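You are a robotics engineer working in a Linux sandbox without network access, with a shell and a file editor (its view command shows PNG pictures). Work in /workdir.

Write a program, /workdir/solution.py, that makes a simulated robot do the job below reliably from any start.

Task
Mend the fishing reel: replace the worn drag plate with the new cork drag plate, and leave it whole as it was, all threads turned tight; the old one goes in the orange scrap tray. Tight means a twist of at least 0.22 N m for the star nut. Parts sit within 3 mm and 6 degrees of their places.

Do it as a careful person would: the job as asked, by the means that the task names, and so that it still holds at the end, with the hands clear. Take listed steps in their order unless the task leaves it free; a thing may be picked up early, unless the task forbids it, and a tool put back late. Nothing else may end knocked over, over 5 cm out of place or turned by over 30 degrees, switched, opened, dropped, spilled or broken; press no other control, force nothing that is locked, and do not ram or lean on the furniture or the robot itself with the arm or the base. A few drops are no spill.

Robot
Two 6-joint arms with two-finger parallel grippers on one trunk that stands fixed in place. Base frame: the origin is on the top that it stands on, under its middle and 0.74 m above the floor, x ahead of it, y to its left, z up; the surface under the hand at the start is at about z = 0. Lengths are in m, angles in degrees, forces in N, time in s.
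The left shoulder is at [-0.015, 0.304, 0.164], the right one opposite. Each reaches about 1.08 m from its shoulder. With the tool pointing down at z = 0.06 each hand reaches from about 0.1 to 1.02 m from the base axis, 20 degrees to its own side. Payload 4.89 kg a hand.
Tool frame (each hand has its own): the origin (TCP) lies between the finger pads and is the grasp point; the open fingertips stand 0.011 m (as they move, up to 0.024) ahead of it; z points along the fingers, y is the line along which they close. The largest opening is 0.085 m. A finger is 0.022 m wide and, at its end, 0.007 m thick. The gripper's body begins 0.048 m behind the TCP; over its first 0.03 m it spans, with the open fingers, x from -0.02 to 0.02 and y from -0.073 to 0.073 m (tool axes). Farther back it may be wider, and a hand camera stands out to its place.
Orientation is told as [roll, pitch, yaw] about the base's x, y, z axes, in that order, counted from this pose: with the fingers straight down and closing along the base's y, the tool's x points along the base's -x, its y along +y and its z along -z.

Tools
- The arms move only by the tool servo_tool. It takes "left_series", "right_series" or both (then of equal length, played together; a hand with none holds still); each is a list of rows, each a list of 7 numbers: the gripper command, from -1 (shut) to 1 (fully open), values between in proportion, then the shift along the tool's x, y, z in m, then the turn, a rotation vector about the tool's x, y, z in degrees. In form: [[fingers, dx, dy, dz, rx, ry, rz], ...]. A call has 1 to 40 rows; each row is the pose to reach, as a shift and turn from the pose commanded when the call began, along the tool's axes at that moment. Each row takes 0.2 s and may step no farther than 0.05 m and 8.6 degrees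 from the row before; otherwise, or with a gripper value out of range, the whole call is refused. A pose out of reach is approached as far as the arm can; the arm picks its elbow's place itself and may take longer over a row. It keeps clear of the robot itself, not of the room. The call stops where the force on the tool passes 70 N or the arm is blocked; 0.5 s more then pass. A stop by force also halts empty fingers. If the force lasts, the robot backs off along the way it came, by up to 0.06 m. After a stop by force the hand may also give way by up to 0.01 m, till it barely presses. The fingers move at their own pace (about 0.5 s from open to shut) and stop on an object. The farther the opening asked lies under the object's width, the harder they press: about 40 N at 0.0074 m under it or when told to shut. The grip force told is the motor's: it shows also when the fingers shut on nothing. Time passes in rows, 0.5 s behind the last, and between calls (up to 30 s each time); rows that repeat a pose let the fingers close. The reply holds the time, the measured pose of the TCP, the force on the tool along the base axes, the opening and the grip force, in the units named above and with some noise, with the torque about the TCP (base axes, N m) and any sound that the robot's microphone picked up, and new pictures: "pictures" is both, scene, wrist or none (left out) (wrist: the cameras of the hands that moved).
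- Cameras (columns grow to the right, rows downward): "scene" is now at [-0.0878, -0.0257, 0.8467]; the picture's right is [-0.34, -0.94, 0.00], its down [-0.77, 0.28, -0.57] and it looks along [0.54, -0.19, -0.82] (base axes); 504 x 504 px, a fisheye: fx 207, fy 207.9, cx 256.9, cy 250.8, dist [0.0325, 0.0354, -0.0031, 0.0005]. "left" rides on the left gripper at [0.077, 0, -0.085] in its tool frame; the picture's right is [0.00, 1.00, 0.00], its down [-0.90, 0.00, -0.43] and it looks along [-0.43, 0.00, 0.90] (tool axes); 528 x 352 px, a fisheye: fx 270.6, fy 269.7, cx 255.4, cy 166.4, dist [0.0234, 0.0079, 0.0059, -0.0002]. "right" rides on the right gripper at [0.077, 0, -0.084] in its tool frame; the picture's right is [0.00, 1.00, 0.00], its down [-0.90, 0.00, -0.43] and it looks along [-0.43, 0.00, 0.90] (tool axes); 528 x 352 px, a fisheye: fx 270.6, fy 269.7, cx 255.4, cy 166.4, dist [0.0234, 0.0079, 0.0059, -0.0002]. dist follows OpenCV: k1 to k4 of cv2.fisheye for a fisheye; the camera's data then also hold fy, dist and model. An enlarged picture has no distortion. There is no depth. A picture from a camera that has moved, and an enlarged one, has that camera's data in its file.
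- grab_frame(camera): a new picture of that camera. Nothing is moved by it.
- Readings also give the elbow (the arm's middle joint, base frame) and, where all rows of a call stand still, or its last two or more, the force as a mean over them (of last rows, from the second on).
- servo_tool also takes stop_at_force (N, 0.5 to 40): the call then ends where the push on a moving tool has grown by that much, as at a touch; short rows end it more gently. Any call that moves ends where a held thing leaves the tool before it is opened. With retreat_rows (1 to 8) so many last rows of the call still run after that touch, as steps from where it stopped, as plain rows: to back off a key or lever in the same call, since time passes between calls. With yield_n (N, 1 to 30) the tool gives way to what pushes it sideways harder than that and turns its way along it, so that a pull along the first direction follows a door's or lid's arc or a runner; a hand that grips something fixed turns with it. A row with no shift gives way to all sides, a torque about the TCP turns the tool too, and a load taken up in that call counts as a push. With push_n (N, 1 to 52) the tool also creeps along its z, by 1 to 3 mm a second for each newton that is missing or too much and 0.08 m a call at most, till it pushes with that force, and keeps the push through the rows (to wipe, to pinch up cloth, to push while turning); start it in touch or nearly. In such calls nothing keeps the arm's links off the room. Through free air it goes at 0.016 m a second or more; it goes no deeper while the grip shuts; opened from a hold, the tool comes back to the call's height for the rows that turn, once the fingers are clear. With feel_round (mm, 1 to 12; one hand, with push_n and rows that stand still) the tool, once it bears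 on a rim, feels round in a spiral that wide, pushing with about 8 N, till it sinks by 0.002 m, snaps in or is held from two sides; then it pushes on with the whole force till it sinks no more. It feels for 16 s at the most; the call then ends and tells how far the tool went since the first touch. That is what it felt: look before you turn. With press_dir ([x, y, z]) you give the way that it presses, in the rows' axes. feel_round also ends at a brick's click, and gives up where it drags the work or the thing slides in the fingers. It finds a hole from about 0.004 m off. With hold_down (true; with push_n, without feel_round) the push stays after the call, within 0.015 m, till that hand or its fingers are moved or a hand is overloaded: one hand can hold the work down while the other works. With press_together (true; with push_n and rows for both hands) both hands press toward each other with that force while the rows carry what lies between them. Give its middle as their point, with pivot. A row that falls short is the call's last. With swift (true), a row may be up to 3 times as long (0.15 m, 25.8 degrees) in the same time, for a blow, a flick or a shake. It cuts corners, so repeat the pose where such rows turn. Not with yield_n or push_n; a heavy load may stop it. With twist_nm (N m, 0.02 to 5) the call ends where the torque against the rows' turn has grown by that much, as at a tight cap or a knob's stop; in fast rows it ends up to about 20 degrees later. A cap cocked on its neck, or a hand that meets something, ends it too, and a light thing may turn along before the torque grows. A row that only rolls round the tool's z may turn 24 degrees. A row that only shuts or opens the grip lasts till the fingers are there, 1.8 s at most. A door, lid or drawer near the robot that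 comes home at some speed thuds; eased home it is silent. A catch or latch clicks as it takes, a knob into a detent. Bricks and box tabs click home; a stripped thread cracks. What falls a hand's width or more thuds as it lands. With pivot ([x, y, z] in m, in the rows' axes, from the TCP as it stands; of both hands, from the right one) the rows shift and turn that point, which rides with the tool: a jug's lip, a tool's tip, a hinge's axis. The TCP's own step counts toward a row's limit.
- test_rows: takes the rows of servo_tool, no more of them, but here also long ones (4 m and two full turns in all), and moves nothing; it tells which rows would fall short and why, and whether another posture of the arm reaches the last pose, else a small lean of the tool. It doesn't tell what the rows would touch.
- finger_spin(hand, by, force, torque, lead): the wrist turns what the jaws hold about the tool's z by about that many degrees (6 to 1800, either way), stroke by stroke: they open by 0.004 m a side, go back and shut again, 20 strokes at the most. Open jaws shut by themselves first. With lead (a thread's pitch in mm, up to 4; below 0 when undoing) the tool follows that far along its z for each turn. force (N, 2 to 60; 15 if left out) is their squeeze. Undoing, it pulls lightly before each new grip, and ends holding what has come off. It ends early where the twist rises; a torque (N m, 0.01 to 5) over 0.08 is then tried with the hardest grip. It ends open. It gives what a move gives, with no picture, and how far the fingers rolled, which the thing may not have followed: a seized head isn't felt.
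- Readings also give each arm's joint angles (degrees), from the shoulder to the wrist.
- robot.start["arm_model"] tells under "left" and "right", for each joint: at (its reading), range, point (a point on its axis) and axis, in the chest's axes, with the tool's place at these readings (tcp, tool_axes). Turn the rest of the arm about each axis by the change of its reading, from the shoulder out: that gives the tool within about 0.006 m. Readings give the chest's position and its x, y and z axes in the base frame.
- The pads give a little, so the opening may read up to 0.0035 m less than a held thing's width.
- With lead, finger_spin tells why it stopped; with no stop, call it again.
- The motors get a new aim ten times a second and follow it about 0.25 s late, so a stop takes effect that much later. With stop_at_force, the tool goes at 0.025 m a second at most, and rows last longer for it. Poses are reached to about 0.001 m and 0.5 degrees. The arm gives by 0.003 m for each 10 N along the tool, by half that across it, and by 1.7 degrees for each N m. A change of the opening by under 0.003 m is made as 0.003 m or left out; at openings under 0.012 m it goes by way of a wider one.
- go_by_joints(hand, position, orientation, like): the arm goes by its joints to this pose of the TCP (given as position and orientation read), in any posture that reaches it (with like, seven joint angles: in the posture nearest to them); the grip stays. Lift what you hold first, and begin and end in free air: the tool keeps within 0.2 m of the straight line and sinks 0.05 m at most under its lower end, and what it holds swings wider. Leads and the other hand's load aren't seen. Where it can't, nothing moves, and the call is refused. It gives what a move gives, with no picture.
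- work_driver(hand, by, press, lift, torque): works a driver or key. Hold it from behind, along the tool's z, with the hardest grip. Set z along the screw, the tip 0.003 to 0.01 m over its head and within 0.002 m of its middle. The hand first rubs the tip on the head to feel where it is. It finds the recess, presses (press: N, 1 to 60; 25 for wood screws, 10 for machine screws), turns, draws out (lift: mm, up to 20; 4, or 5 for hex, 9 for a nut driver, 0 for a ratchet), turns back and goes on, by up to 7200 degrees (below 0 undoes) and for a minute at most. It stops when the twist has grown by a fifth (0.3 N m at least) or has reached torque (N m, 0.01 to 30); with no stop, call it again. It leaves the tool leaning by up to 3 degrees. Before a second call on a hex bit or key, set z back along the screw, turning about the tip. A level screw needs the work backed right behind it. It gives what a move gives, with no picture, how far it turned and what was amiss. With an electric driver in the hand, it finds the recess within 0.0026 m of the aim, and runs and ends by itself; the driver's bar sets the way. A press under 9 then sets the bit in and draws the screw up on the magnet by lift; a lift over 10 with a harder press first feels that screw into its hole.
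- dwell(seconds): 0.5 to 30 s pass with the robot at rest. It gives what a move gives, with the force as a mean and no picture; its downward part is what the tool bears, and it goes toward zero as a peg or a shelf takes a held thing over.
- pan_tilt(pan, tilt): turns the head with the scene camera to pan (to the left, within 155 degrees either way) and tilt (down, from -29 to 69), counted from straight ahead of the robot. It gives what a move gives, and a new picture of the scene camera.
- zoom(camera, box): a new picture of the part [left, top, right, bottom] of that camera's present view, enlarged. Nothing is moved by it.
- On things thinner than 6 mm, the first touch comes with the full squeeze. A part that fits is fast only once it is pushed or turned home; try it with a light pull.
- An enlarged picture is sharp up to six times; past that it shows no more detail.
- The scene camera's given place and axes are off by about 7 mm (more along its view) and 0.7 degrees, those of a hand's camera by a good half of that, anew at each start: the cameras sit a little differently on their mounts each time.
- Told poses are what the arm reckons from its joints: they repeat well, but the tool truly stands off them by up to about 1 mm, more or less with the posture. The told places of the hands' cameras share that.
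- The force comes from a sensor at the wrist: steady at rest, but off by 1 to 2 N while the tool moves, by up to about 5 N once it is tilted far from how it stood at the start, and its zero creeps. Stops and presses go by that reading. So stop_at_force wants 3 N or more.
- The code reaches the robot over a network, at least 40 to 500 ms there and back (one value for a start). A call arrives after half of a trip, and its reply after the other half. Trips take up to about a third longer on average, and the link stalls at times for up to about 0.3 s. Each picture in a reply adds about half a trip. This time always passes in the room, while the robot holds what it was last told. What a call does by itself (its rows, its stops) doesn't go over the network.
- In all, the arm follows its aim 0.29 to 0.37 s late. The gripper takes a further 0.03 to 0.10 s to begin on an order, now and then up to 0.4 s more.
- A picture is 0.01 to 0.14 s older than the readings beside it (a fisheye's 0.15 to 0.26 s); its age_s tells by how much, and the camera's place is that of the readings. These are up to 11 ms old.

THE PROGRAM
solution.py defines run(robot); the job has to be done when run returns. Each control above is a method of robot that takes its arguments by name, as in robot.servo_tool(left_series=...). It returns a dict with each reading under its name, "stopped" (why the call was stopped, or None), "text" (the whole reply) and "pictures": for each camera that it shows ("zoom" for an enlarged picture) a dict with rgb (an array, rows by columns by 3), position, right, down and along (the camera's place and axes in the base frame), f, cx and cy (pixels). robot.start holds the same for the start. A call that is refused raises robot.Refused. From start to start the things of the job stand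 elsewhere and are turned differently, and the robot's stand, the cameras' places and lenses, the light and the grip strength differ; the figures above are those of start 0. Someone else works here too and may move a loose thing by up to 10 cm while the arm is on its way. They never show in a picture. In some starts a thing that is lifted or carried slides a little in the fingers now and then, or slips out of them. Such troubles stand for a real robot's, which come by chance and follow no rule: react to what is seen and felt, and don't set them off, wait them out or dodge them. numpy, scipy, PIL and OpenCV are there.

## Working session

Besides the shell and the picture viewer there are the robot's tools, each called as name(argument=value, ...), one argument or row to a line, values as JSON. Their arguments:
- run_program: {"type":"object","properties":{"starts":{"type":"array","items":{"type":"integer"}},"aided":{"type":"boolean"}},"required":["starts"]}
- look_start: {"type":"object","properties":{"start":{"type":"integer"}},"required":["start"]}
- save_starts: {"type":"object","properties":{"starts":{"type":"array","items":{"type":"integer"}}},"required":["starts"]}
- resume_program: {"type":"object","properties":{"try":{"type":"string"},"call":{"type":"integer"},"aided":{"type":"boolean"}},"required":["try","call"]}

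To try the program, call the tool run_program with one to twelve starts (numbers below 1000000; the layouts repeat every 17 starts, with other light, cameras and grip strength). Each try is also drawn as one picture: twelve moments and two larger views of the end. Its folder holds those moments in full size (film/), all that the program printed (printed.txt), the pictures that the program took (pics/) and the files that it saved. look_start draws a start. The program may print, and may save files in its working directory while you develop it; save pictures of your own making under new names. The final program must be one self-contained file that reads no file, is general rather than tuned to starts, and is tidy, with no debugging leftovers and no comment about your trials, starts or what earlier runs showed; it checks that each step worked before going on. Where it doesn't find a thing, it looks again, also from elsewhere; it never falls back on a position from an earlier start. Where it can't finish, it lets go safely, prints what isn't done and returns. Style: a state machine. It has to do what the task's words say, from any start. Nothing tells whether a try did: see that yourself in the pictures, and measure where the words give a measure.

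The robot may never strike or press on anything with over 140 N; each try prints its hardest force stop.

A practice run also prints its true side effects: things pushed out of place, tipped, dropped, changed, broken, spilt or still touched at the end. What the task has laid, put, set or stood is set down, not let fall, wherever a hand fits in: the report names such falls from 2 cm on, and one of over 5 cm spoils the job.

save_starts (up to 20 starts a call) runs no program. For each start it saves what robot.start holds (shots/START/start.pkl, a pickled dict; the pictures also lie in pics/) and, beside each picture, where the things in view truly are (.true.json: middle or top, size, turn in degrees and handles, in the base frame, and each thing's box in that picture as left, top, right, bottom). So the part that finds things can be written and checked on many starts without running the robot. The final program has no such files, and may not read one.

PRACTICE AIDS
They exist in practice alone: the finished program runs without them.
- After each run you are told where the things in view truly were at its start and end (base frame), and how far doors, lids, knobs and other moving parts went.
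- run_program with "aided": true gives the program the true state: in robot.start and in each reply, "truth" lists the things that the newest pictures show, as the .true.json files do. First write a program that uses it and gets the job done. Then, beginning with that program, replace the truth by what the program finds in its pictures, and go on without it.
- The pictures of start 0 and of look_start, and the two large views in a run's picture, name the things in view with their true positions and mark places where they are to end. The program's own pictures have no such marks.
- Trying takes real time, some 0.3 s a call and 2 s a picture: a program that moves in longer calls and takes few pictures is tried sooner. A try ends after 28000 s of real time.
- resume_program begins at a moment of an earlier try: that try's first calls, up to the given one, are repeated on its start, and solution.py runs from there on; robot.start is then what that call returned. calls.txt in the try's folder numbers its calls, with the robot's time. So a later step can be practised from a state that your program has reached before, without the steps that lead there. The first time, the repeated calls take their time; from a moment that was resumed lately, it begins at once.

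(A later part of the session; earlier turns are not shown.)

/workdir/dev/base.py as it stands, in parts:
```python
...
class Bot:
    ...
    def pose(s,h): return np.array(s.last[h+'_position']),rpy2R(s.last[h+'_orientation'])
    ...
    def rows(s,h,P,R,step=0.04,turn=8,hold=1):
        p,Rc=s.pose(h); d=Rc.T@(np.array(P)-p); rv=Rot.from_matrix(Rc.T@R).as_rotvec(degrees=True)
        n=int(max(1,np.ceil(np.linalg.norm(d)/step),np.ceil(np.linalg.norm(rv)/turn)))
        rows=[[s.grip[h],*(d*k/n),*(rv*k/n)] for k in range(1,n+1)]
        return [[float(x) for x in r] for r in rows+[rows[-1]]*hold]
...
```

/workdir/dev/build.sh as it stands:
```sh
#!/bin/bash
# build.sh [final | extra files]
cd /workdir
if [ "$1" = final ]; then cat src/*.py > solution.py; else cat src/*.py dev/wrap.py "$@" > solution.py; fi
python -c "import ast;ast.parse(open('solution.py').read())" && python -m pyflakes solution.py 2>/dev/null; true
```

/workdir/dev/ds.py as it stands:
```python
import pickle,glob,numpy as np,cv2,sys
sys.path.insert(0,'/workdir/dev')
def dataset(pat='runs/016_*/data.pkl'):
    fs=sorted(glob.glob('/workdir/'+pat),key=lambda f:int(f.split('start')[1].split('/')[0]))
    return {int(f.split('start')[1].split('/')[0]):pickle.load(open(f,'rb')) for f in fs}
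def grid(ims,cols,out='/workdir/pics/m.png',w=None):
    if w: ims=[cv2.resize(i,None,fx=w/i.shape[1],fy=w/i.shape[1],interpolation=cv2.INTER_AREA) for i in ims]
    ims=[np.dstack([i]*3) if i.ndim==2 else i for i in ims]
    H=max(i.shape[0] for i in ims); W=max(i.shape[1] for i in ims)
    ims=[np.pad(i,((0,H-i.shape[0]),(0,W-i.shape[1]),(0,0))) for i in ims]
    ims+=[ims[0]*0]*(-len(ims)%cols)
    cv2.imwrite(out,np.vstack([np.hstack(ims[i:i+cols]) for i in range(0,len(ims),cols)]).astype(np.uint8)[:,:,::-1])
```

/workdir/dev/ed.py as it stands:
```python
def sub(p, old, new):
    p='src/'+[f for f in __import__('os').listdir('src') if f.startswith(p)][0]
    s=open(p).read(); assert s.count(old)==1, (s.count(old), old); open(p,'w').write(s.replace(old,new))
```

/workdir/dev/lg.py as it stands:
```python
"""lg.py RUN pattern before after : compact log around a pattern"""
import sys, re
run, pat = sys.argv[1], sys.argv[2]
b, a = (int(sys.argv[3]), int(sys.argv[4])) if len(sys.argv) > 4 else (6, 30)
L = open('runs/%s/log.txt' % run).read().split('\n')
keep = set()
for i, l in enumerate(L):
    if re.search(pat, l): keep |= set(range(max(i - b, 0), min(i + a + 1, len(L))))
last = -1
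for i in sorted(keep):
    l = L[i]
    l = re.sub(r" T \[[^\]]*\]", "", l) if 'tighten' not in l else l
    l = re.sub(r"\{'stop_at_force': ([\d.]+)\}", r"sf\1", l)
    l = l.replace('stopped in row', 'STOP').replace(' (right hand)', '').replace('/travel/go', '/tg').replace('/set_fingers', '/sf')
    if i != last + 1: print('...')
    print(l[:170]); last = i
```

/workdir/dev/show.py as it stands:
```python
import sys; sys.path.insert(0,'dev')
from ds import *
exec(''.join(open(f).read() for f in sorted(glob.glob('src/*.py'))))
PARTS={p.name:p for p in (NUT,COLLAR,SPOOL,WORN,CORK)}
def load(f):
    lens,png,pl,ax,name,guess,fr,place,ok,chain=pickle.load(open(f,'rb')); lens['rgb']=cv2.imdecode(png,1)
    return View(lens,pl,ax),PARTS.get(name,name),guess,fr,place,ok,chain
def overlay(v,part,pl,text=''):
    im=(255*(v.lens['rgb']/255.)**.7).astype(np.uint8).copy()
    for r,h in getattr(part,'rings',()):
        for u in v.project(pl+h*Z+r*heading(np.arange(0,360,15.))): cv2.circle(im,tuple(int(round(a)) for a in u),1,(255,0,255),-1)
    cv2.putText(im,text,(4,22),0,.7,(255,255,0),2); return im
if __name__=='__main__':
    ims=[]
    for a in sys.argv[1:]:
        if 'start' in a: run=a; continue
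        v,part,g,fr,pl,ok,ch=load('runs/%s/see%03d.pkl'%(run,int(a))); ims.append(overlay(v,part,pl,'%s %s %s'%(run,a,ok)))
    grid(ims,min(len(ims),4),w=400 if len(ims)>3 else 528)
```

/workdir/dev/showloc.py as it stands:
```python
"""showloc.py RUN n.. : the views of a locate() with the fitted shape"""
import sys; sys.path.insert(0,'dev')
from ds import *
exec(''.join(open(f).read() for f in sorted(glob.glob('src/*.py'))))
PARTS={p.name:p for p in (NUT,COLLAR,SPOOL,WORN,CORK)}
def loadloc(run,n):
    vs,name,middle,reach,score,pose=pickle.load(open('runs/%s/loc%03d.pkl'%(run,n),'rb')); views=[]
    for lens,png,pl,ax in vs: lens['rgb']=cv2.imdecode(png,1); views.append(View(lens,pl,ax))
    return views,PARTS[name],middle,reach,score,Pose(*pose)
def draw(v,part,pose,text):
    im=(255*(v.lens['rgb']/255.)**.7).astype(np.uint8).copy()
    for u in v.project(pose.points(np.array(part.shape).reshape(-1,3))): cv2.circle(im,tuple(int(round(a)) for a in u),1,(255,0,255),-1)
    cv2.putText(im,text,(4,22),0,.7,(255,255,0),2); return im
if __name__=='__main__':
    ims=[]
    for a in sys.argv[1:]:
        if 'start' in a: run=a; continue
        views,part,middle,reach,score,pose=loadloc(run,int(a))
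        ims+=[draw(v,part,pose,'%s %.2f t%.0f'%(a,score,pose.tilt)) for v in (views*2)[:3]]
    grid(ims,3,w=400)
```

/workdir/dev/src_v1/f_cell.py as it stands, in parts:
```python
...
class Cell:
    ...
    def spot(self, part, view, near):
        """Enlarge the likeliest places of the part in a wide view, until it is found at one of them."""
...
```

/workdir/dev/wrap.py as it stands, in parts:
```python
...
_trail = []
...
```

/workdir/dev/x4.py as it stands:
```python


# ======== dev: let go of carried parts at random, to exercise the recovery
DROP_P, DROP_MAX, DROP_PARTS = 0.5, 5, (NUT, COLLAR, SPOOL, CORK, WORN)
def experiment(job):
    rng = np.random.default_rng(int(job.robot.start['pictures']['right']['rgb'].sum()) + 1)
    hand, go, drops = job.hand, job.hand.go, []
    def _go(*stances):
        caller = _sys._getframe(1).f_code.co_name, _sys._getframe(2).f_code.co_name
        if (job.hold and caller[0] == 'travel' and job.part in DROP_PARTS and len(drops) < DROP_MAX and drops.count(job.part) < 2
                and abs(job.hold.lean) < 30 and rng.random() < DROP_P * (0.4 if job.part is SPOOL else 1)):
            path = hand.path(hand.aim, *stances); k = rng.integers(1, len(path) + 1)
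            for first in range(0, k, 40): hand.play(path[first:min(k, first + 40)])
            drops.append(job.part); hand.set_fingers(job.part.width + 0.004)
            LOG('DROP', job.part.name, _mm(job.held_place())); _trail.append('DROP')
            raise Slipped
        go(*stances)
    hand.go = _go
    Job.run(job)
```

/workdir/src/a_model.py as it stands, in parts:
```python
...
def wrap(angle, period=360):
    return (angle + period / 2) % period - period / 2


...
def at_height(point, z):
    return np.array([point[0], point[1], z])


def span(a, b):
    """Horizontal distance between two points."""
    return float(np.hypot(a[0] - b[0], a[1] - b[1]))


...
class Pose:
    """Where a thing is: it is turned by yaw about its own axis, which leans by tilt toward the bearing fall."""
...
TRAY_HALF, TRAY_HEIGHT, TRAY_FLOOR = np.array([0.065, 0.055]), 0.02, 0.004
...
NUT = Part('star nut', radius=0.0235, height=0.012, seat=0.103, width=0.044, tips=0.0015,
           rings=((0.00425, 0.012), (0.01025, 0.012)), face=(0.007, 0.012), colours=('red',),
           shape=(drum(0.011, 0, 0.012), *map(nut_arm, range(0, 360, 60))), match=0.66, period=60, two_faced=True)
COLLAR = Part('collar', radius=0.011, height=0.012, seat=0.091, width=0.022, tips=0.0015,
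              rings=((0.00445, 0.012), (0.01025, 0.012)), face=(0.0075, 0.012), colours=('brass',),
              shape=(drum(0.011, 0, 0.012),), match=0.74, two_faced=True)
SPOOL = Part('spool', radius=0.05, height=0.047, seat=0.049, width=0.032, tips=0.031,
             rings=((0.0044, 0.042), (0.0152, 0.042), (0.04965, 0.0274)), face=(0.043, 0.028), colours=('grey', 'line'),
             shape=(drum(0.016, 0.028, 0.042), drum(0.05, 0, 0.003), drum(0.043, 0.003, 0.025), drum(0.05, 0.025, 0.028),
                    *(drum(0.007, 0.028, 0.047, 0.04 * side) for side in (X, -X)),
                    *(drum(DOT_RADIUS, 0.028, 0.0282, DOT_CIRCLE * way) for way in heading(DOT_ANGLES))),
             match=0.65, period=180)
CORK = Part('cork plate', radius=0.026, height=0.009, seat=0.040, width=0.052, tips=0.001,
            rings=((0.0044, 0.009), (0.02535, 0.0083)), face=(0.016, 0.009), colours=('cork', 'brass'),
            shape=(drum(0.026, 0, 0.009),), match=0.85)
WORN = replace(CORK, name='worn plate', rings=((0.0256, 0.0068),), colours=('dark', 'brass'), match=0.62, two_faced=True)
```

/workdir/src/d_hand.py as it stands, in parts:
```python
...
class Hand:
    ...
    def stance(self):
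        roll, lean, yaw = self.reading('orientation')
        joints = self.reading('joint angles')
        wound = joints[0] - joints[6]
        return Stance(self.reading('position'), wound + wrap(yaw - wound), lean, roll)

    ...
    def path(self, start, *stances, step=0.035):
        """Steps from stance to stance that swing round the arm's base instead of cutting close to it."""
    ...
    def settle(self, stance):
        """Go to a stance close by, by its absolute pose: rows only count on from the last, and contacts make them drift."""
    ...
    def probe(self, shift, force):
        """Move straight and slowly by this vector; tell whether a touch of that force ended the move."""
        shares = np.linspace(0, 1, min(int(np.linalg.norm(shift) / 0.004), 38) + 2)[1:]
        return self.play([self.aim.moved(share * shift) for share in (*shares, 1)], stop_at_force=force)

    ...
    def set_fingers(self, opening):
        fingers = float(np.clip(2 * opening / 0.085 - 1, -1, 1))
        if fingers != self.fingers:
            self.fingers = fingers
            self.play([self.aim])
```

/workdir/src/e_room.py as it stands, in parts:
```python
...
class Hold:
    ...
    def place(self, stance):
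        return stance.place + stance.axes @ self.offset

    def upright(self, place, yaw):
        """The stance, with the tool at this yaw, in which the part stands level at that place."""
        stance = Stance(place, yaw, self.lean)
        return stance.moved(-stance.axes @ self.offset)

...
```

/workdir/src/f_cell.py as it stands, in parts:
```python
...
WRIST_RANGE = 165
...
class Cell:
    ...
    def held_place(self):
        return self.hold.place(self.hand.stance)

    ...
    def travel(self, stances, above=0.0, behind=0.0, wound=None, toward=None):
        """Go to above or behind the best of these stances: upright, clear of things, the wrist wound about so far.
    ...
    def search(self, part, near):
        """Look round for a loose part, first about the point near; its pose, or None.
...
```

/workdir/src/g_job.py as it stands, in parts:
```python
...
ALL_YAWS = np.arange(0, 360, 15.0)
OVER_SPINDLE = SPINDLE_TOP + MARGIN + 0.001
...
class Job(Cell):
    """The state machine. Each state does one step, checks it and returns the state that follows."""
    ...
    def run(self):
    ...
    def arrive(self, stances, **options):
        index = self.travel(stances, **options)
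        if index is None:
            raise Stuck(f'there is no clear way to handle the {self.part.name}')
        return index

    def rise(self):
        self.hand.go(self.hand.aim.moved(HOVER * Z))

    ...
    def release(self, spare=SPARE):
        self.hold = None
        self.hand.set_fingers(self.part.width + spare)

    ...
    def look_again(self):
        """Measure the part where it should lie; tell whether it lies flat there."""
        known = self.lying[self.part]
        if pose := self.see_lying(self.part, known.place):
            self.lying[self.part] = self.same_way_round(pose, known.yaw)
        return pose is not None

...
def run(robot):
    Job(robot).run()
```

View /workdir/pics/m.png

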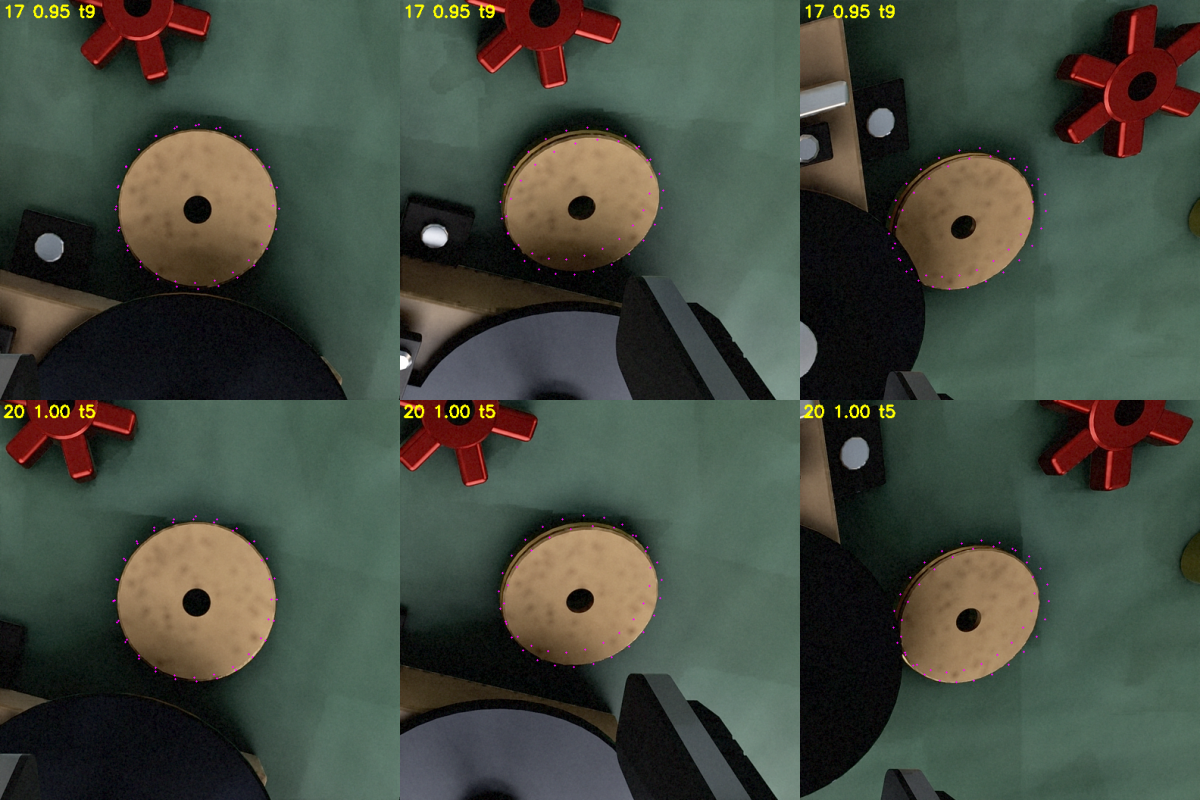

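```bash
cd /workdir; cat dev/ed.py; python - <<'E'
import sys; sys.path.insert(0,'dev')
from ed import sub
sub('a_', """    two_faced: bool = False     # either side may be up
""", """    two_faced: bool = False     # either side may be up

    def turn(self, angle):
        \"\"\"The least turn that looks like a turn by this angle.\"\"\"
        return wrap(angle, self.period) if self.period else 0
""")
sub('f_', "turn = wrap(stance.yaw - pose.yaw - hold.yaw, part.period) if part.period else 0", "turn = part.turn(stance.yaw - pose.yaw - hold.yaw)")
sub('g_', "turn = wrap(seen.yaw - pose.yaw, part.period) if part.period else 0", "turn = part.turn(seen.yaw - pose.yaw)")
sub('g_', "return replace(pose, yaw=yaw + wrap(pose.yaw - yaw, self.part.period or 360))", "return replace(pose, yaw=yaw + self.part.turn(pose.yaw - yaw))")
sub('g_', """        yaws = [self.reel.yaw + hold.yaw] if part is SPOOL else ALL_YAWS
        wound = -WRIST_RANGE if part is NUT else None
        if self.travel([hold.upright(over, yaw) for yaw in yaws], wound=wound) is None:
            self.arrive([hold.upright(over, yaw + 180) for yaw in yaws])
""", """        as_it_was = self.reel.yaw + hold.yaw
        if part not in (SPOOL, COLLAR) or self.travel([hold.upright(over, as_it_was)]) is None:
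            self.arrive([hold.upright(over, yaw) for yaw in ([as_it_was + 180] if part is SPOOL else ALL_YAWS)],
                        wound=-WRIST_RANGE if part is NUT else None)
""")
sub('g_', """        in_the_open = span(pose.place, self.reel.place) > 0.06 + part.radius and pose.place[2] < TRAY_HEIGHT / 2
        return self.decide if pose.tilt < 8 and in_the_open and self.look_again() else self.rescue
""", """        flat = pose.tilt < 15 and pose.place[2] < TRAY_HEIGHT / 2 and self.look_again()
        return self.decide if flat and span(pose.place, self.reel.place) > 0.06 + part.radius else self.rescue
""")
E
python dev/lg.py 028_start111 'Slipped' 6 12 | cut -c1-200
```

```text
def sub(p, old, new):
    p='src/'+[f for f in __import__('os').listdir('src') if f.startswith(p)][0]
    s=open(p).read(); assert s.count(old)==1, (s.count(old), old); open(p,'w').write(s.replace(old,new))
...
158 298.0 fetch/grip/probe 9 sf8.0 [320.1 -289.8 54.7] [-0.2, 0.0, 60.3] F [-0.1, 0.6, -0.3] w50.4 f0 j-61  
159 300.1 fetch/grip/shut/sf 1  [320.0 -289.8 54.7] [-0.2, 0.0, 60.3] F [0.1, 0.4, 0.0] w32.0 f33 j-61  
160 301.6 fetch/go 2  [319.6 -289.8 75.2] [-0.2, 0.0, 60.3] F [0.1, 0.5, -2.5] w32.0 f33 j-61  
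   see20 fetch/check_hold/see spool OK [319.5 -289.9 20.9] off [-0.2 0.1 0.4] edge [0.87 0.56 0.54] col 0.81 yaw 60.5
== put_on spool call 161
163 304.7 put_on/tg 10  [321.2 -224.1 159.9] [0.0, -0.1, 74.4] F [0.2, 0.1, 0.1] w0.0 f26 j-62 STOP 5: the held thing left the tool; the commanded pose is now the measure
!! put_on Slipped()
== recover spool call 163
164 306.3 recover/release/sf 1  [321.2 -224.3 159.9] [0.0, 0.0, 74.4] F [0.1, 0.4, 0.0] w49.7 f0 j-62  
165 307.7 recover/rise/go 2  [320.8 -224.3 190.2] [0.0, 0.0, 74.4] F [0.2, 0.8, -1.0] w49.7 f0 j-62  
167 310.5 recover/face/tg 7  [246.0 -121.3 120.7] [0.2, 0.1, 89.8] F [0.6, 0.4, 0.6] w49.7 f0 j-54  
   see21 recover/see_on_spindle/see spool NO [304.4 -150.5 51.6] off [-0.6 -0.3 -1.4] edge [0.13 0.05 0.07] col 0.44 
170 314.1 recover/search/viewpoints/face/tg 6  [322.6 -181.0 198.5] [0.1, 20.2, 90.1] F [-1.5, -0.7, -0.4] w49.7 f0 j-56  
173 317.8 recover/search/viewpoints/face/tg 8  [433.4 -157.6 180.1] [0.2, 0.2, 120.1] F [-0.4, 0.3, 0.1] w49.7 f0 j-102  
176 321.6 recover/search/viewpoints/face/tg 9  [210.9 -159.8 179.5] [0.1, 0.0, 59.9] F [0.3, 0.2, 0.4] w49.7 f0 j-26  
   likely22 spool 3 [326.0 -266.0 24.0] [394.0 -238.0 114.0] [366.0 86.0 54.0] [-14.0 -106.0 74.0] [42.0 -142.0 114.0]
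179 326.4 recover/search/examine/viewpoints/face/tg 8  [363.5 -246.3 152.5] [0.0, 20.1, 30.1] F [0.5, -1.0, 0.0] w49.7 f0 j-17  
182 331.5 recover/search/examine/viewpoints/face/tg 15  [403.7 -199.7 143.1] [-0.1, 0.2, 120.0] F [-0.5, 0.0, -0.5] w49.7 f0 j-106  
185 337.6 recover/search/examine/viewpoints/face/tg 20  [390.0 -190.7 142.6] [-0.2, -0.1, -30.1] F [0.7, 0.6, -0.2] w49.7 f0 j46  
...
208 390.7 fetch/approach/tg 16  [251.2 -58.7 55.5] [0.0, -0.1, -30.5] F [0.4, 0.1, -0.2] w40.4 f0 j73  
   see29 fetch/look_again/see_lying/see collar OK [250.4 -59.8 0.0] off [0.0 0.1 0.0] edge [0.78 0.59] col 1.00 yaw 0.0
210 392.6 fetch/grip/settle 0  [250.8 -60.1 55.8] [0.1, -0.1, -29.9] F [-0.1, 0.9, -0.2] w40.4 f0 j73  
211 395.5 fetch/grip/probe 9 sf8.0 [250.5 -59.7 25.8] [0.0, -0.1, -29.9] F [0.0, 0.7, 0.2] w40.4 f0 j73  
212 396.9 fetch/grip/shut/sf 1  [250.5 -59.7 25.8] [0.1, -0.1, -29.9] F [0.0, 0.9, 0.0] w21.6 f33 j73  
213 398.4 fetch/go 2  [250.7 -59.8 46.2] [0.1, -0.1, -29.9] F [0.5, 0.5, 0.0] w0.0 f24 j73 STOP 2: the held thing left the tool; the commanded pose is now the measured on
!! fetch Slipped()
== recover collar call 213
214 399.9 recover/release/sf 1  [250.6 -59.8 46.1] [0.0, -0.1, -29.9] F [0.6, 0.4, 0.1] w40.0 f0 j73  
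215 401.4 recover/rise/go 2  [250.1 -60.0 76.3] [0.1, -0.1, -29.9] F [0.0, 0.1, -0.7] w40.0 f0 j73  
217 404.4 recover/search/viewpoints/face/tg 8  [270.8 -97.9 198.8] [0.0, 20.0, -60.1] F [1.5, 0.9, -1.0] w40.0 f0 j82  
220 408.7 recover/search/viewpoints/face/tg 11  [360.1 -124.0 179.6] [0.0, 0.0, -120.1] F [0.2, 0.6, -0.2] w40.0 f0 j146  
223 412.1 recover/search/viewpoints/face/tg 7  [248.7 13.8 179.8] [-0.1, -0.1, -90.1] F [0.0, 0.4, -0.5] w40.0 f0 j140  
   likely30 collar 3 [250.0 -58.0 6.0] [390.0 -114.0 16.0] [342.0 -114.0 6.0] [246.0 -162.0 46.0] [218.0 -182.0 6.0]
226 416.8 recover/search/examine/viewpoints/face/tg 8  [226.9 -94.2 95.9] [0.1, 20.1, -119.9] F [0.1, 1.7, -0.8] w40.0 f0 j157  
229 425.7 recover/search/examine/viewpoints/face/tg 34  [308.3 8.0 90.9] [0.1, 0.2, 119.9] F [-0.4, 0.6, 0.6] w40.0 f0 j-76  
232 430.3 recover/search/examine/viewpoints/face/tg 13  [184.2 1.1 91.0] [-0.1, 0.1, -150.1] F [0.3, 0.4, -0.1] w40.0 f0 j-154  
   loc31 recover/search/examine collar 3 at [250.0 -58.0 6.0] score 1.01 [253.3 -56.9 5.8] yaw 0 tilt 0 fall 0
   see32 recover/look_again/see_lying/see collar OK [253.3 -56.4 0.0] off [0.0 0.5 0.0] edge [0.8 0.6] col 1.00 yaw 0.0
```

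```bash
cd /workdir; cat > dev/slips.py <<'E'
import glob,re,sys,collections
runs=sorted(glob.glob('runs/0*/log.txt')); n=0; rows=[]
for f in runs:
    if int(f[5:8])<int(sys.argv[1]): continue
    L=open(f).read().split('\n')
    if not any(l.startswith('== finish') for l in L) and len(L)<150: continue
    n+=1; st=''
    for i,l in enumerate(L):
        if l.startswith('== '): st=l[3:].split(' call')[0]
        if 'left the tool' in l and 'DROP' not in L[i-1] and 'DROP' not in L[min(i+1,len(L)-1)]:
            z=re.search(r'\[(\S+) (\S+) (\S+)\]',l); rows.append((f[5:-8],st,l.split()[1],z.group(3)))
print(n,'runs',len(rows),'slips')
print(collections.Counter(r[1] for r in rows))
if len(sys.argv)>2:
    for r in rows: print(*r)
E
python dev/slips.py 15 v
```

```text
41 runs 14 slips
Counter({'fetch cork plate': 2, 'park star nut': 2, 'lift_off collar': 2, 'screw star nut': 2, 'park collar': 1, 'lift_off spool': 1, 'put_on cork plate': 1, 'put_on collar': 1, 'put_on spool': 1, 'fetch collar': 1})
019_start15 fetch cork plate 272.4 42.9
019_start16 park collar 168.2 58.5
019_start8 park star nut 146.0 153.1
024_start12 fetch cork plate 242.8 45.1
024_start8 lift_off collar 162.7 153.4
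026_start5 lift_off spool 232.3 152.3
026_start6 screw star nut 864.3 138.8
026_start6 screw star nut 1432.9 139.0
027_start0 park star nut 504.6 52.3
028_start101 put_on cork plate 255.4 130.5
028_start101 put_on collar 374.0 133.3
028_start108 lift_off collar 166.6 149.7
028_start111 put_on spool 304.7 159.9
028_start111 fetch collar 398.4 46.2
```

```bash
cd /workdir; cat > dev/x6.py <<'E'


# ======== dev: parts that fall into their places
def experiment(job):
    hand, slide_down, set_down, done = job.hand, job.slide_down, job.set_down, []
    def _slide():
        if job.part is CORK and 'cork' not in done and job.reel.place[0] < 0.28:
            done.append('cork'); hand.settle(job.hold.upright(at_height(job.reel.place, OVER_SPINDLE), hand.aim.yaw)); hand.probe(-0.022 * Z, 4)
            hand.set_fingers(0.06); _trail.append('DROPcork')
            if job.reel.place[0] > 0.2:
                job.release(); job.rise(); job.stack.append(CORK); job.askew = True; _trail.append('redo')
                raise Bumped
            raise Slipped
        return slide_down()
    def _set(spot):
        if job.part is WORN and 'worn' not in done and job.reel.place[0] > 0.28:
            done.append('worn'); job.travel([job.hold.upright(spot + 0.07 * Z, yaw) for yaw in ALL_YAWS]); _trail.append('DROPworn')
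            job.lying[WORN] = Pose(at_height(job.held_place(), spot[2])); job.release(); job.rise()
            if job.reel.place[1] < -0.12: raise Slipped
            return True
        return set_down(spot)
    job.slide_down, job.set_down = _slide, _set
    Job.run(job)
E
dev/build.sh dev/x6.py
```

```text
(no output)
```

run_program(
  starts=[0,1,6,9],
)

```text
start 0: the program ran to its end; ended at 572 s after 338 calls; force stops 0; side effects: none; picture: runs/029_start0/film.png
truly, at the start (base frame, m): new cork drag plate middle [0.234, -0.204, 0.005], turned 114.0 degrees; reel spool middle [0.18, -0.102, 0.072], turned -45.0 degrees; brass collar middle [0.18, -0.102, 0.097], turned -45.0 degrees; star nut middle [0.18, -0.102, 0.109], turned -45.0 degrees; scrap top [0.364, -0.412, 0.004], turned -47.0 degrees; reel leaflet middle [0.37, 0.003, 0.133], turned -47.0 degrees; blue fishing line spool middle [0.742, -0.191, 0.011], turned -45.0 degrees; orange scrap tray middle [0.364, -0.412, 0.01], turned -47.0 degrees
truly, at the end (base frame, m): new cork drag plate middle [0.18, -0.102, 0.045], turned 31.0 degrees; reel spool middle [0.18, -0.103, 0.072], turned -45.0 degrees; brass collar middle [0.181, -0.103, 0.097], turned -45.0 degrees; star nut middle [0.18, -0.102, 0.109], turned 118.0 degrees; worn drag plate middle [0.366, -0.414, 0.009], turned -135.0 degrees; scrap top [0.364, -0.412, 0.004], turned -47.0 degrees; reel leaflet middle [0.37, 0.003, 0.133], turned -47.0 degrees
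Done: the cork plate is in, the star nut is tight and the worn plate lies in the tray.
t=572 calls=338 setbacks=4 Slipped@fetch:cork Slipped@put_on:cork turn_over:cork DROPcork Slipped@put_on:cork

start 1: the program ran to its end; ended at 507 s after 310 calls; force stops 0; side effects: none; picture: runs/029_start1/film.png
truly, at the start (base frame, m): new cork drag plate middle [0.166, -0.323, 0.005], turned 158.0 degrees; reel spool middle [0.251, -0.173, 0.072], turned -45.0 degrees; brass collar middle [0.251, -0.173, 0.097], turned -45.0 degrees; star nut middle [0.251, -0.173, 0.109], turned -45.0 degrees; scrap top [0.473, -0.453, 0.004], turned -31.0 degrees; reel leaflet middle [0.427, 0.029, 0.133], turned -34.0 degrees; orange scrap tray middle [0.473, -0.453, 0.01], turned -31.0 degrees
truly, at the end (base frame, m): new cork drag plate middle [0.251, -0.173, 0.045], turned -156.0 degrees; reel spool middle [0.251, -0.173, 0.072], turned -45.0 degrees; brass collar middle [0.251, -0.173, 0.097], turned -35.0 degrees; star nut middle [0.251, -0.173, 0.109], turned 153.0 degrees; worn drag plate middle [0.475, -0.454, 0.009], turned -135.0 degrees; scrap top [0.473, -0.453, 0.004], turned -31.0 degrees; reel leaflet middle [0.427, 0.029, 0.133], turned -34.0 degrees
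Done: the cork plate is in, the star nut is tight and the worn plate lies in the tray.
t=507 calls=310 setbacks=2 DROPcork redo Bumped@put_on:cork Slipped@fetch:coll

start 6: the program ran to its end; ended at 403 s after 247 calls; force stops 0; side effects: none; picture: runs/029_start6/film.png
truly, at the start (base frame, m): new cork drag plate middle [0.255, -0.245, 0.005], turned -8.0 degrees; reel spool middle [0.305, -0.1, 0.072], turned -90.0 degrees; brass collar middle [0.305, -0.1, 0.097], turned -90.0 degrees; star nut middle [0.305, -0.1, 0.109], turned -90.0 degrees; scrap top [0.425, -0.449, 0.004], turned -85.0 degrees; blue fishing line spool middle [0.64, -0.56, 0.011], turned -90.0 degrees; reel leaflet middle [0.616, -0.103, 0.133], turned -103.0 degrees; orange scrap tray middle [0.425, -0.449, 0.01], turned -85.0 degrees
truly, at the end (base frame, m): new cork drag plate middle [0.305, -0.101, 0.045], turned 6.0 degrees; reel spool middle [0.305, -0.1, 0.072], turned -90.0 degrees; brass collar middle [0.305, -0.101, 0.097], turned -90.0 degrees; star nut middle [0.305, -0.1, 0.109], turned 109.0 degrees; worn drag plate middle [0.424, -0.452, 0.009], turned -149.0 degrees; scrap top [0.425, -0.449, 0.004], turned -85.0 degrees; reel leaflet middle [0.616, -0.103, 0.133], turned -103.0 degrees
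Done: the cork plate is in, the star nut is tight and the worn plate lies in the tray.
t=403 calls=247 setbacks=0 DROPworn

start 9: the program ran to its end; ended at 486 s after 312 calls; force stops 0; side effects: none; picture: runs/029_start9/film.png
truly, at the start (base frame, m): new cork drag plate middle [0.239, -0.23, 0.005], turned -173.0 degrees; reel spool middle [0.305, -0.15, 0.072], turned -90.0 degrees; brass collar middle [0.305, -0.15, 0.097], turned -90.0 degrees; star nut middle [0.305, -0.15, 0.109], turned -90.0 degrees; scrap top [0.369, -0.412, 0.004], turned -152.0 degrees; orange scrap tray middle [0.369, -0.412, 0.01], turned -152.0 degrees; reel leaflet middle [0.639, -0.18, 0.133], turned -89.0 degrees; blue fishing line spool middle [0.64, -0.61, 0.011], turned -90.0 degrees
truly, at the end (base frame, m): new cork drag plate middle [0.305, -0.15, 0.045], turned -162.0 degrees; reel spool middle [0.305, -0.15, 0.072], turned -90.0 degrees; brass collar middle [0.305, -0.15, 0.097], turned -90.0 degrees; star nut middle [0.305, -0.15, 0.109], turned 95.0 degrees; worn drag plate middle [0.368, -0.413, 0.009], turned -135.0 degrees; scrap top [0.369, -0.412, 0.004], turned -152.0 degrees; reel leaflet middle [0.639, -0.18, 0.133], turned -89.0 degrees; orange scrap tray middle [0.369, -0.412, 0.01], turned -152.0 degrees
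Done: the cork plate is in, the star nut is tight and the worn plate lies in the tray.
t=486 calls=312 setbacks=3 DROPworn Slipped@scrap:worn Slipped@fetch:cork Slipped@put_on:cork
```

```bash
cd /workdir; python dev/lg.py 029_start0 'Slipped|turn_over cork' 2 3 | cut -c1-170; grep -n "see.* cork" runs/029_start0/log.txt | cut -c1-150
```

```text
...
141 248.7 fetch/grip/shut/sf 1  [233.6 -204.5 21.9] [0.1, 0.1, -14.9] F [-0.1, -0.4, 0.6] w51.6 f40 j37  
142 250.1 fetch/go 2  [233.4 -204.6 41.8] [0.1, 0.1, -14.9] F [0.1, 0.2, 0.3] w40.8 f0 j37 STOP 2: the held thing left the tool; the commanded pose is now the measured on
!! fetch Slipped()
== recover cork plate call 142
143 251.6 recover/release/sf 1  [233.4 -204.6 41.6] [0.1, 0.2, -14.9] F [0.2, 0.3, 0.6] w70.5 f0 j37  
144 252.8 recover/rise/go 2  [233.2 -204.8 71.6] [0.1, 0.2, -14.9] F [0.1, 0.3, 0.3] w70.9 f0 j37  
...
== put_on cork plate call 173
175 292.2 put_on/arrive/tg 9  [181.5 -104.8 149.6] [-0.3, -0.2, 14.2] F [0.1, 0.3, 0.4] w0.0 f28 j32 STOP 9: the held thing left the tool; the commanded pose is now the m
!! put_on Slipped()
== recover cork plate call 175
176 293.6 recover/release/sf 1  [181.2 -104.6 149.5] [-0.1, -0.2, 14.3] F [0.8, -0.3, 0.3] w70.5 f0 j32  
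177 294.9 recover/rise/go 2  [181.0 -104.7 179.4] [-0.1, -0.2, 14.3] F [0.4, 0.2, 0.2] w70.5 f0 j32  
...
202 330.5 fetch/approach/tg 28  [243.8 -162.2 52.3] [-0.1, -0.3, 119.3] F [-0.1, -0.2, 0.7] w69.9 f0 j-90  
   see25 fetch/look_again/see_lying/see cork plate OK [244.5 -161.9 0.0] off [0.2 0.8 0.0] edge [0.8  0.52] col 1.00 yaw 0.0
== turn_over cork plate call 204
207 333.6 turn_over/approach/tg 6  [257.4 -184.6 47.4] [-0.2, -40.1, 119.2] F [0.3, -0.8, 0.6] w70.5 f0 j-134  
208 334.7 turn_over/grip/settle 0  [257.2 -184.6 47.3] [-0.2, -40.1, 119.2] F [0.2, -0.9, 0.7] w70.5 f0 j-134  
209 337.4 turn_over/grip/probe 9 sf8.0 [248.1 -168.0 24.1] [-0.2, -40.1, 119.2] F [0.2, -1.2, 1.2] w69.9 f0 j-130  
...
231 376.0 put_on/probe 7 sf4 [180.4 -103.1 127.0] [0.0, 0.0, 75.0] F [0.2, 0.2, 0.4] w52.0 f40 j-29  
232 377.2 put_on/sf 1  [180.4 -103.1 126.9] [0.0, 0.0, 75.0] F [0.2, 0.1, 0.9] w60.8 f0 j-29  
!! put_on Slipped()
== recover cork plate call 232
233 378.5 recover/release/sf 1  [180.4 -103.1 126.9] [0.0, 0.0, 75.0] F [0.0, 0.3, 0.9] w69.6 f0 j-29  
234 379.8 recover/rise/go 2  [180.5 -103.2 156.9] [0.0, 0.0, 75.0] F [0.3, -0.1, -0.2] w69.9 f0 j-29  
7:   see2 survey/see_lying/see cork plate OK [235.7 -204.2 0.0] off [1.7 1.8 0.0] edge [0.83 0.76] col 1.00 yaw 0.0
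126:   see15 fetch/look_again/see_lying/see cork plate OK [233.8 -204.4 0.0] off [-1.9 -0.2 0.0] edge [0.75 0.71] col 1.00 yaw 0.0
143:   see18 recover/look_again/see_lying/see cork plate OK [233.2 -205.2 0.0] off [0.2 -0.6 0.0] edge [0.79 0.72] col 1.00 yaw 0.0
146:   see19 fetch/look_again/see_lying/see cork plate OK [233.5 -205.1 0.0] off [0.3 0.1 0.0] edge [0.77 0.7 ] col 1.00 yaw 0.0
151:   see20 fetch/check_hold/see cork plate OK [233.3 -205.6 19.5] off [-0.0 -0.1 -0.4] edge [0.67 0.5 ] col 1.00 yaw 0.0
159:   see21 recover/see_on_spindle/see cork plate NO [180.4 -102.4 37.6] off [0.0 0.5 -6.4] edge [0.26 0.05] col 0.00 
168:   see24 recover/look_again/see_lying/see cork plate OK [244.4 -162.8 0.0] off [0.0 -0.4 0.0] edge [0.84 0.69] col 1.00 yaw 0.0
171:   see25 fetch/look_again/see_lying/see cork plate OK [244.5 -161.9 0.0] off [0.2 0.8 0.0] edge [0.8  0.52] col 1.00 yaw 0.0
182:   see26 park/look_again/see_lying/see cork plate OK [551.5 -237.4 0.0] off [11.2 12.0 0.0] edge [0.27 0.48] col 1.00 yaw 0.0
185:   see27 fetch/look_again/see_lying/see cork plate OK [551.8 -236.0 0.0] off [0.3 1.4 0.0] edge [0.75 0.72] col 1.00 yaw 0.0
190:   see28 fetch/check_hold/see cork plate OK [552.3 -235.9 20.3] off [0.0 -0.1 0.2] edge [0.71 0.61] col 1.00 yaw 0.0
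193:   see29 put_on/check_hold/see cork plate OK [180.4 -103.2 127.5] off [-0.1 0.0 -0.1] edge [0.69 0.46] col 1.00 yaw 0.0
202:   see30 recover/see_on_spindle/see cork plate OK [180.1 -102.7 41.3] off [-0.3 0.2 -2.7] edge [0.33 0.68] col 1.00 yaw 0.0
```

```bash
cd /workdir; python dev/show.py 029_start0 19 25 27 30
```

```text
(no output)
```

View /workdir/pics/m.png

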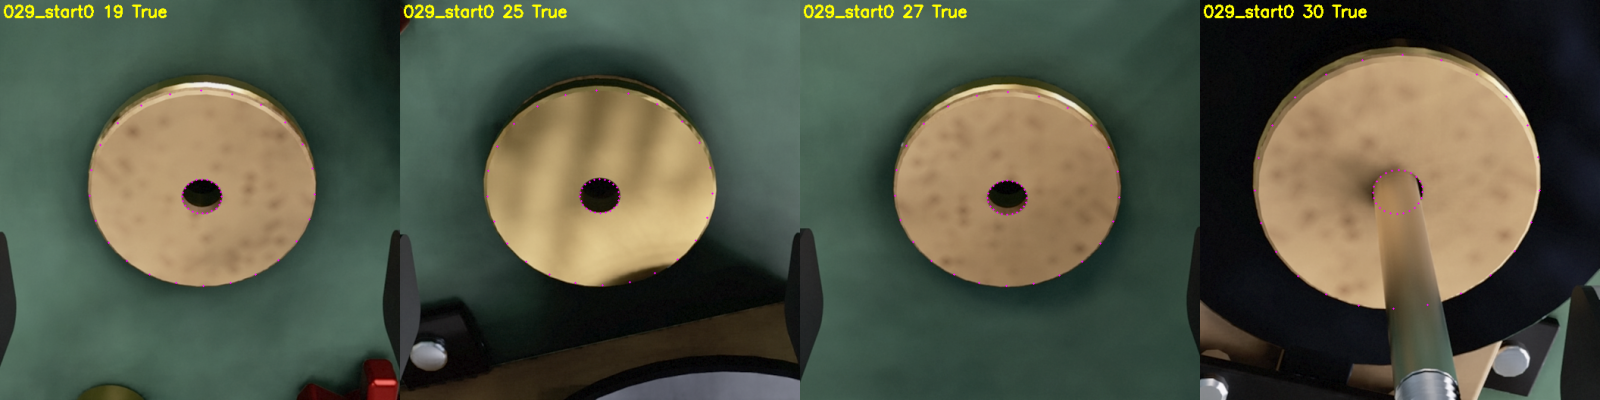

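```bash
cd /workdir
dev/build.sh dev/x4.py
```

```text
(no output)
```

run_program(
  starts=[205,208,216,217,219,211,214,215],
)

```text
start 205: the program ran to its end; ended at 699 s after 386 calls; force stops 0; side effects: none; picture: runs/030_start205/film.png
truly, at the start (base frame, m): new cork drag plate middle [0.166, -0.323, 0.005], turned 158.0 degrees; reel spool middle [0.251, -0.173, 0.072], turned -45.0 degrees; brass collar middle [0.251, -0.173, 0.097], turned -45.0 degrees; star nut middle [0.251, -0.173, 0.109], turned -45.0 degrees; scrap top [0.473, -0.453, 0.004], turned -31.0 degrees; reel leaflet middle [0.427, 0.029, 0.133], turned -34.0 degrees; orange scrap tray middle [0.473, -0.453, 0.01], turned -31.0 degrees
truly, at the end (base frame, m): new cork drag plate middle [0.251, -0.174, 0.045], turned -173.0 degrees; reel spool middle [0.251, -0.173, 0.072], turned -45.0 degrees; brass collar middle [0.252, -0.173, 0.097], turned -45.0 degrees; star nut middle [0.251, -0.173, 0.109], turned 152.0 degrees; worn drag plate middle [0.474, -0.453, 0.009], turned -120.0 degrees; scrap top [0.473, -0.453, 0.004], turned -31.0 degrees; reel leaflet middle [0.427, 0.029, 0.133], turned -34.0 degrees
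Done: the cork plate is in, the star nut is tight and the worn plate lies in the tray.
t=699 calls=386 setbacks=5 DROP Slipped@park:star DROP Slipped@park:spoo DROP Slipped@put_on:coll DROP Slipped@put_on:star rescue:star

start 208: the program ran to its end; ended at 483 s after 299 calls; force stops 0; side effects: none; picture: runs/030_start208/film.png
truly, at the start (base frame, m): new cork drag plate middle [0.074, -0.278, 0.005], turned -114.0 degrees; reel spool middle [0.18, -0.102, 0.072], turned -45.0 degrees; brass collar middle [0.18, -0.102, 0.097], turned -45.0 degrees; star nut middle [0.18, -0.102, 0.109], turned -45.0 degrees; scrap top [0.307, -0.201, 0.004], turned -89.0 degrees; reel leaflet middle [0.39, 0.008, 0.133], turned -42.0 degrees; orange scrap tray middle [0.307, -0.201, 0.01], turned -89.0 degrees
truly, at the end (base frame, m): new cork drag plate middle [0.181, -0.103, 0.045], turned -114.0 degrees; reel spool middle [0.18, -0.102, 0.072], turned -45.0 degrees; brass collar middle [0.18, -0.103, 0.097], turned -45.0 degrees; star nut middle [0.18, -0.102, 0.109], turned -118.0 degrees; worn drag plate middle [0.308, -0.202, 0.009], turned -76.0 degrees; scrap top [0.307, -0.201, 0.004], turned -89.0 degrees; reel leaflet middle [0.39, 0.008, 0.133], turned -42.0 degrees; orange scrap tray middle [0.307, -0.201, 0.01], turned -89.0 degrees
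Done: the cork plate is in, the star nut is tight and the worn plate lies in the tray.
t=482 calls=299 setbacks=2 DROP Slipped@park:star DROP Slipped@scrap:worn

start 216: the program ran to its end; ended at 642 s after 389 calls; force stops 0; side effects: none; picture: runs/030_start216/film.png
truly, at the start (base frame, m): new cork drag plate middle [0.13, -0.276, 0.005], turned 10.0 degrees; reel spool middle [0.305, -0.15, 0.072], turned -90.0 degrees; brass collar middle [0.305, -0.15, 0.097], turned -90.0 degrees; star nut middle [0.305, -0.15, 0.109], turned -90.0 degrees; scrap top [0.321, -0.354, 0.004], turned -94.0 degrees; reel leaflet middle [0.617, -0.034, 0.133], turned -95.0 degrees; orange scrap tray middle [0.321, -0.354, 0.01], turned -94.0 degrees; blue fishing line spool middle [0.64, -0.61, 0.011], turned -90.0 degrees
truly, at the end (base frame, m): new cork drag plate middle [0.305, -0.15, 0.045], turned 17.0 degrees; reel spool middle [0.305, -0.15, 0.072], turned -90.0 degrees; brass collar middle [0.305, -0.15, 0.097], turned -96.0 degrees; star nut middle [0.305, -0.15, 0.109], turned -28.0 degrees; worn drag plate middle [0.32, -0.356, 0.009], turned 165.0 degrees; scrap top [0.321, -0.354, 0.004], turned -94.0 degrees; orange scrap tray middle [0.321, -0.354, 0.01], turned -94.0 degrees; reel leaflet middle [0.617, -0.034, 0.133], turned -95.0 degrees
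solution.py:1515: UserWarning: Gimbal lock detected. Setting third angle to zero since it is not possible to uniquely determine all angles.
  if choice := self.approach(poses, leans, range(0, 360, 30) if part is NUT else None):
Done: the cork plate is in, the star nut is tight and the worn plate lies in the tray.
t=642 calls=389 setbacks=5 DROP Slipped@park:star DROP Slipped@park:coll DROP Slipped@put_on:cork rescue:cork DROP Slipped@park:cork DROP Slipped@put_on:coll

start 217: the program ran to its end; ended at 616 s after 333 calls; force stops 0; side effects: none; picture: runs/030_start217/film.png
truly, at the start (base frame, m): new cork drag plate middle [0.282, -0.245, 0.005], turned -86.0 degrees; reel spool middle [0.305, -0.15, 0.072], turned -90.0 degrees; brass collar middle [0.305, -0.15, 0.097], turned -90.0 degrees; star nut middle [0.305, -0.15, 0.109], turned -90.0 degrees; scrap top [0.118, -0.213, 0.004], turned -27.0 degrees; reel leaflet middle [0.647, -0.122, 0.133], turned -85.0 degrees; blue fishing line spool middle [0.64, -0.61, 0.011], turned -90.0 degrees
truly, at the end (base frame, m): new cork drag plate middle [0.305, -0.15, 0.045], turned -71.0 degrees; reel spool middle [0.305, -0.15, 0.072], turned -90.0 degrees; brass collar middle [0.305, -0.15, 0.097], turned -83.0 degrees; star nut middle [0.305, -0.15, 0.109], turned 96.0 degrees; worn drag plate middle [0.118, -0.215, 0.009], turned -76.0 degrees; scrap top [0.118, -0.213, 0.004], turned -27.0 degrees; orange scrap tray middle [0.118, -0.213, 0.01], turned -27.0 degrees; reel leaflet middle [0.647, -0.122, 0.133], turned -85.0 degrees
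solution.py:1515: UserWarning: Gimbal lock detected. Setting third angle to zero since it is not possible to uniquely determine all angles.
  if choice := self.approach(poses, leans, range(0, 360, 30) if part is NUT else None):
Done: the cork plate is in, the star nut is tight and the worn plate lies in the tray.
t=615 calls=333 setbacks=3 DROP Slipped@put_on:cork rescue:cork DROP Slipped@put_on:cork DROP Slipped@put_on:coll

start 219: the program ran to its end; ended at 709 s after 459 calls; force stops 0; side effects: none; picture: runs/030_start219/film.png
truly, at the start (base frame, m): new cork drag plate middle [0.374, -0.213, 0.005], turned -74.0 degrees; reel spool middle [0.18, -0.102, 0.072], turned -45.0 degrees; star nut middle [0.18, -0.102, 0.109], turned -45.0 degrees; scrap top [0.218, -0.322, 0.004], turned 0.0 degrees; reel leaflet middle [0.421, -0.029, 0.133], turned -47.0 degrees; blue fishing line spool middle [0.742, -0.191, 0.011], turned -45.0 degrees
truly, at the end (base frame, m): new cork drag plate middle [0.18, -0.103, 0.045], turned -49.0 degrees; reel spool middle [0.181, -0.102, 0.072], turned -45.0 degrees; brass collar middle [0.181, -0.102, 0.097], turned -58.0 degrees; star nut middle [0.18, -0.102, 0.109], turned -121.0 degrees; worn drag plate middle [0.218, -0.324, 0.009], turned -47.0 degrees; scrap top [0.218, -0.322, 0.004], turned 0.0 degrees; reel leaflet middle [0.421, -0.029, 0.133], turned -47.0 degrees; orange scrap tray middle [0.218, -0.322, 0.01], turned 0.0 degrees
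Done: the cork plate is in, the star nut is tight and the worn plate lies in the tray.
t=709 calls=459 setbacks=6 DROP Slipped@park:star DROP Slipped@park:coll DROP Slipped@scrap:worn rescue:worn DROP Slipped@scrap:worn DROP Slipped@put_on:cork

start 211: the program ran to its end; ended at 500 s after 320 calls; force stops 0; side effects: none; picture: runs/030_start211/film.png
truly, at the start (base frame, m): new cork drag plate middle [0.182, -0.325, 0.005], turned 142.0 degrees; reel spool middle [0.251, -0.173, 0.072], turned -45.0 degrees; brass collar middle [0.251, -0.173, 0.097], turned -45.0 degrees; star nut middle [0.251, -0.173, 0.109], turned -45.0 degrees; scrap top [0.461, -0.292, 0.004], turned -129.0 degrees; reel leaflet middle [0.529, -0.001, 0.133], turned -43.0 degrees
truly, at the end (base frame, m): new cork drag plate middle [0.251, -0.173, 0.045], turned 179.0 degrees; reel spool middle [0.251, -0.174, 0.072], turned -45.0 degrees; brass collar middle [0.252, -0.173, 0.097], turned -50.0 degrees; star nut middle [0.251, -0.173, 0.109], turned 143.0 degrees; worn drag plate middle [0.461, -0.291, 0.009], turned -75.0 degrees; scrap top [0.461, -0.292, 0.004], turned -129.0 degrees; orange scrap tray middle [0.461, -0.292, 0.01], turned -129.0 degrees; reel leaflet middle [0.529, -0.001, 0.133], turned -43.0 degrees
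Done: the cork plate is in, the star nut is tight and the worn plate lies in the tray.
t=500 calls=320 setbacks=3 DROP Slipped@park:coll Slipped@put_on:cork

start 214: the program ran to its end; ended at 618 s after 349 calls; force stops 0; side effects: none; picture: runs/030_start214/film.png
truly, at the start (base frame, m): new cork drag plate middle [0.355, -0.026, 0.005], turned 111.0 degrees; reel spool middle [0.305, -0.15, 0.072], turned -90.0 degrees; brass collar middle [0.305, -0.15, 0.097], turned -90.0 degrees; star nut middle [0.305, -0.15, 0.109], turned -90.0 degrees; scrap top [0.251, -0.287, 0.004], turned 172.0 degrees; reel leaflet middle [0.588, -0.167, 0.133], turned -99.0 degrees
truly, at the end (base frame, m): new cork drag plate middle [0.305, -0.15, 0.045], turned 87.0 degrees; reel spool middle [0.305, -0.15, 0.072], turned -90.0 degrees; brass collar middle [0.306, -0.15, 0.097], turned -90.0 degrees; star nut middle [0.305, -0.15, 0.109], turned 95.0 degrees; worn drag plate middle [0.25, -0.286, 0.009], turned -136.0 degrees; scrap top [0.25, -0.287, 0.004], turned 172.0 degrees; orange scrap tray middle [0.25, -0.287, 0.01], turned 172.0 degrees; reel leaflet middle [0.588, -0.167, 0.133], turned -99.0 degrees
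Done: the cork plate is in, the star nut is tight and the worn plate lies in the tray.
t=618 calls=349 setbacks=2 DROP Slipped@put_on:cork rescue:cork Slipped@put_on:spoo rescue:spoo

start 215: the program ran to its end; ended at 803 s after 442 calls; force stops 0; side effects: none; picture: runs/030_start215/film.png
truly, at the start (base frame, m): new cork drag plate middle [0.166, -0.28, 0.005], turned 26.0 degrees; reel spool middle [0.251, -0.173, 0.072], turned -45.0 degrees; brass collar middle [0.251, -0.173, 0.097], turned -45.0 degrees; star nut middle [0.251, -0.173, 0.109], turned -45.0 degrees; scrap top [0.245, -0.386, 0.004], turned 151.0 degrees; reel leaflet middle [0.508, 0.049, 0.133], turned -48.0 degrees; orange scrap tray middle [0.245, -0.386, 0.01], turned 151.0 degrees
truly, at the end (base frame, m): new cork drag plate middle [0.252, -0.173, 0.045], turned 26.0 degrees; reel spool middle [0.251, -0.173, 0.072], turned -45.0 degrees; brass collar middle [0.251, -0.173, 0.097], turned -45.0 degrees; star nut middle [0.251, -0.173, 0.109], turned 28.0 degrees; worn drag plate middle [0.245, -0.386, 0.009], turned -105.0 degrees; scrap top [0.245, -0.386, 0.004], turned 151.0 degrees; orange scrap tray middle [0.245, -0.386, 0.01], turned 151.0 degrees; reel leaflet middle [0.508, 0.049, 0.133], turned -48.0 degrees
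Done: the cork plate is in, the star nut is tight and the worn plate lies in the tray.
t=803 calls=442 setbacks=7 DROP Slipped@park:coll DROP Slipped@put_on:star DROP Slipped@put_on:star rescue:star turn_over:star Slipped@park:star
```

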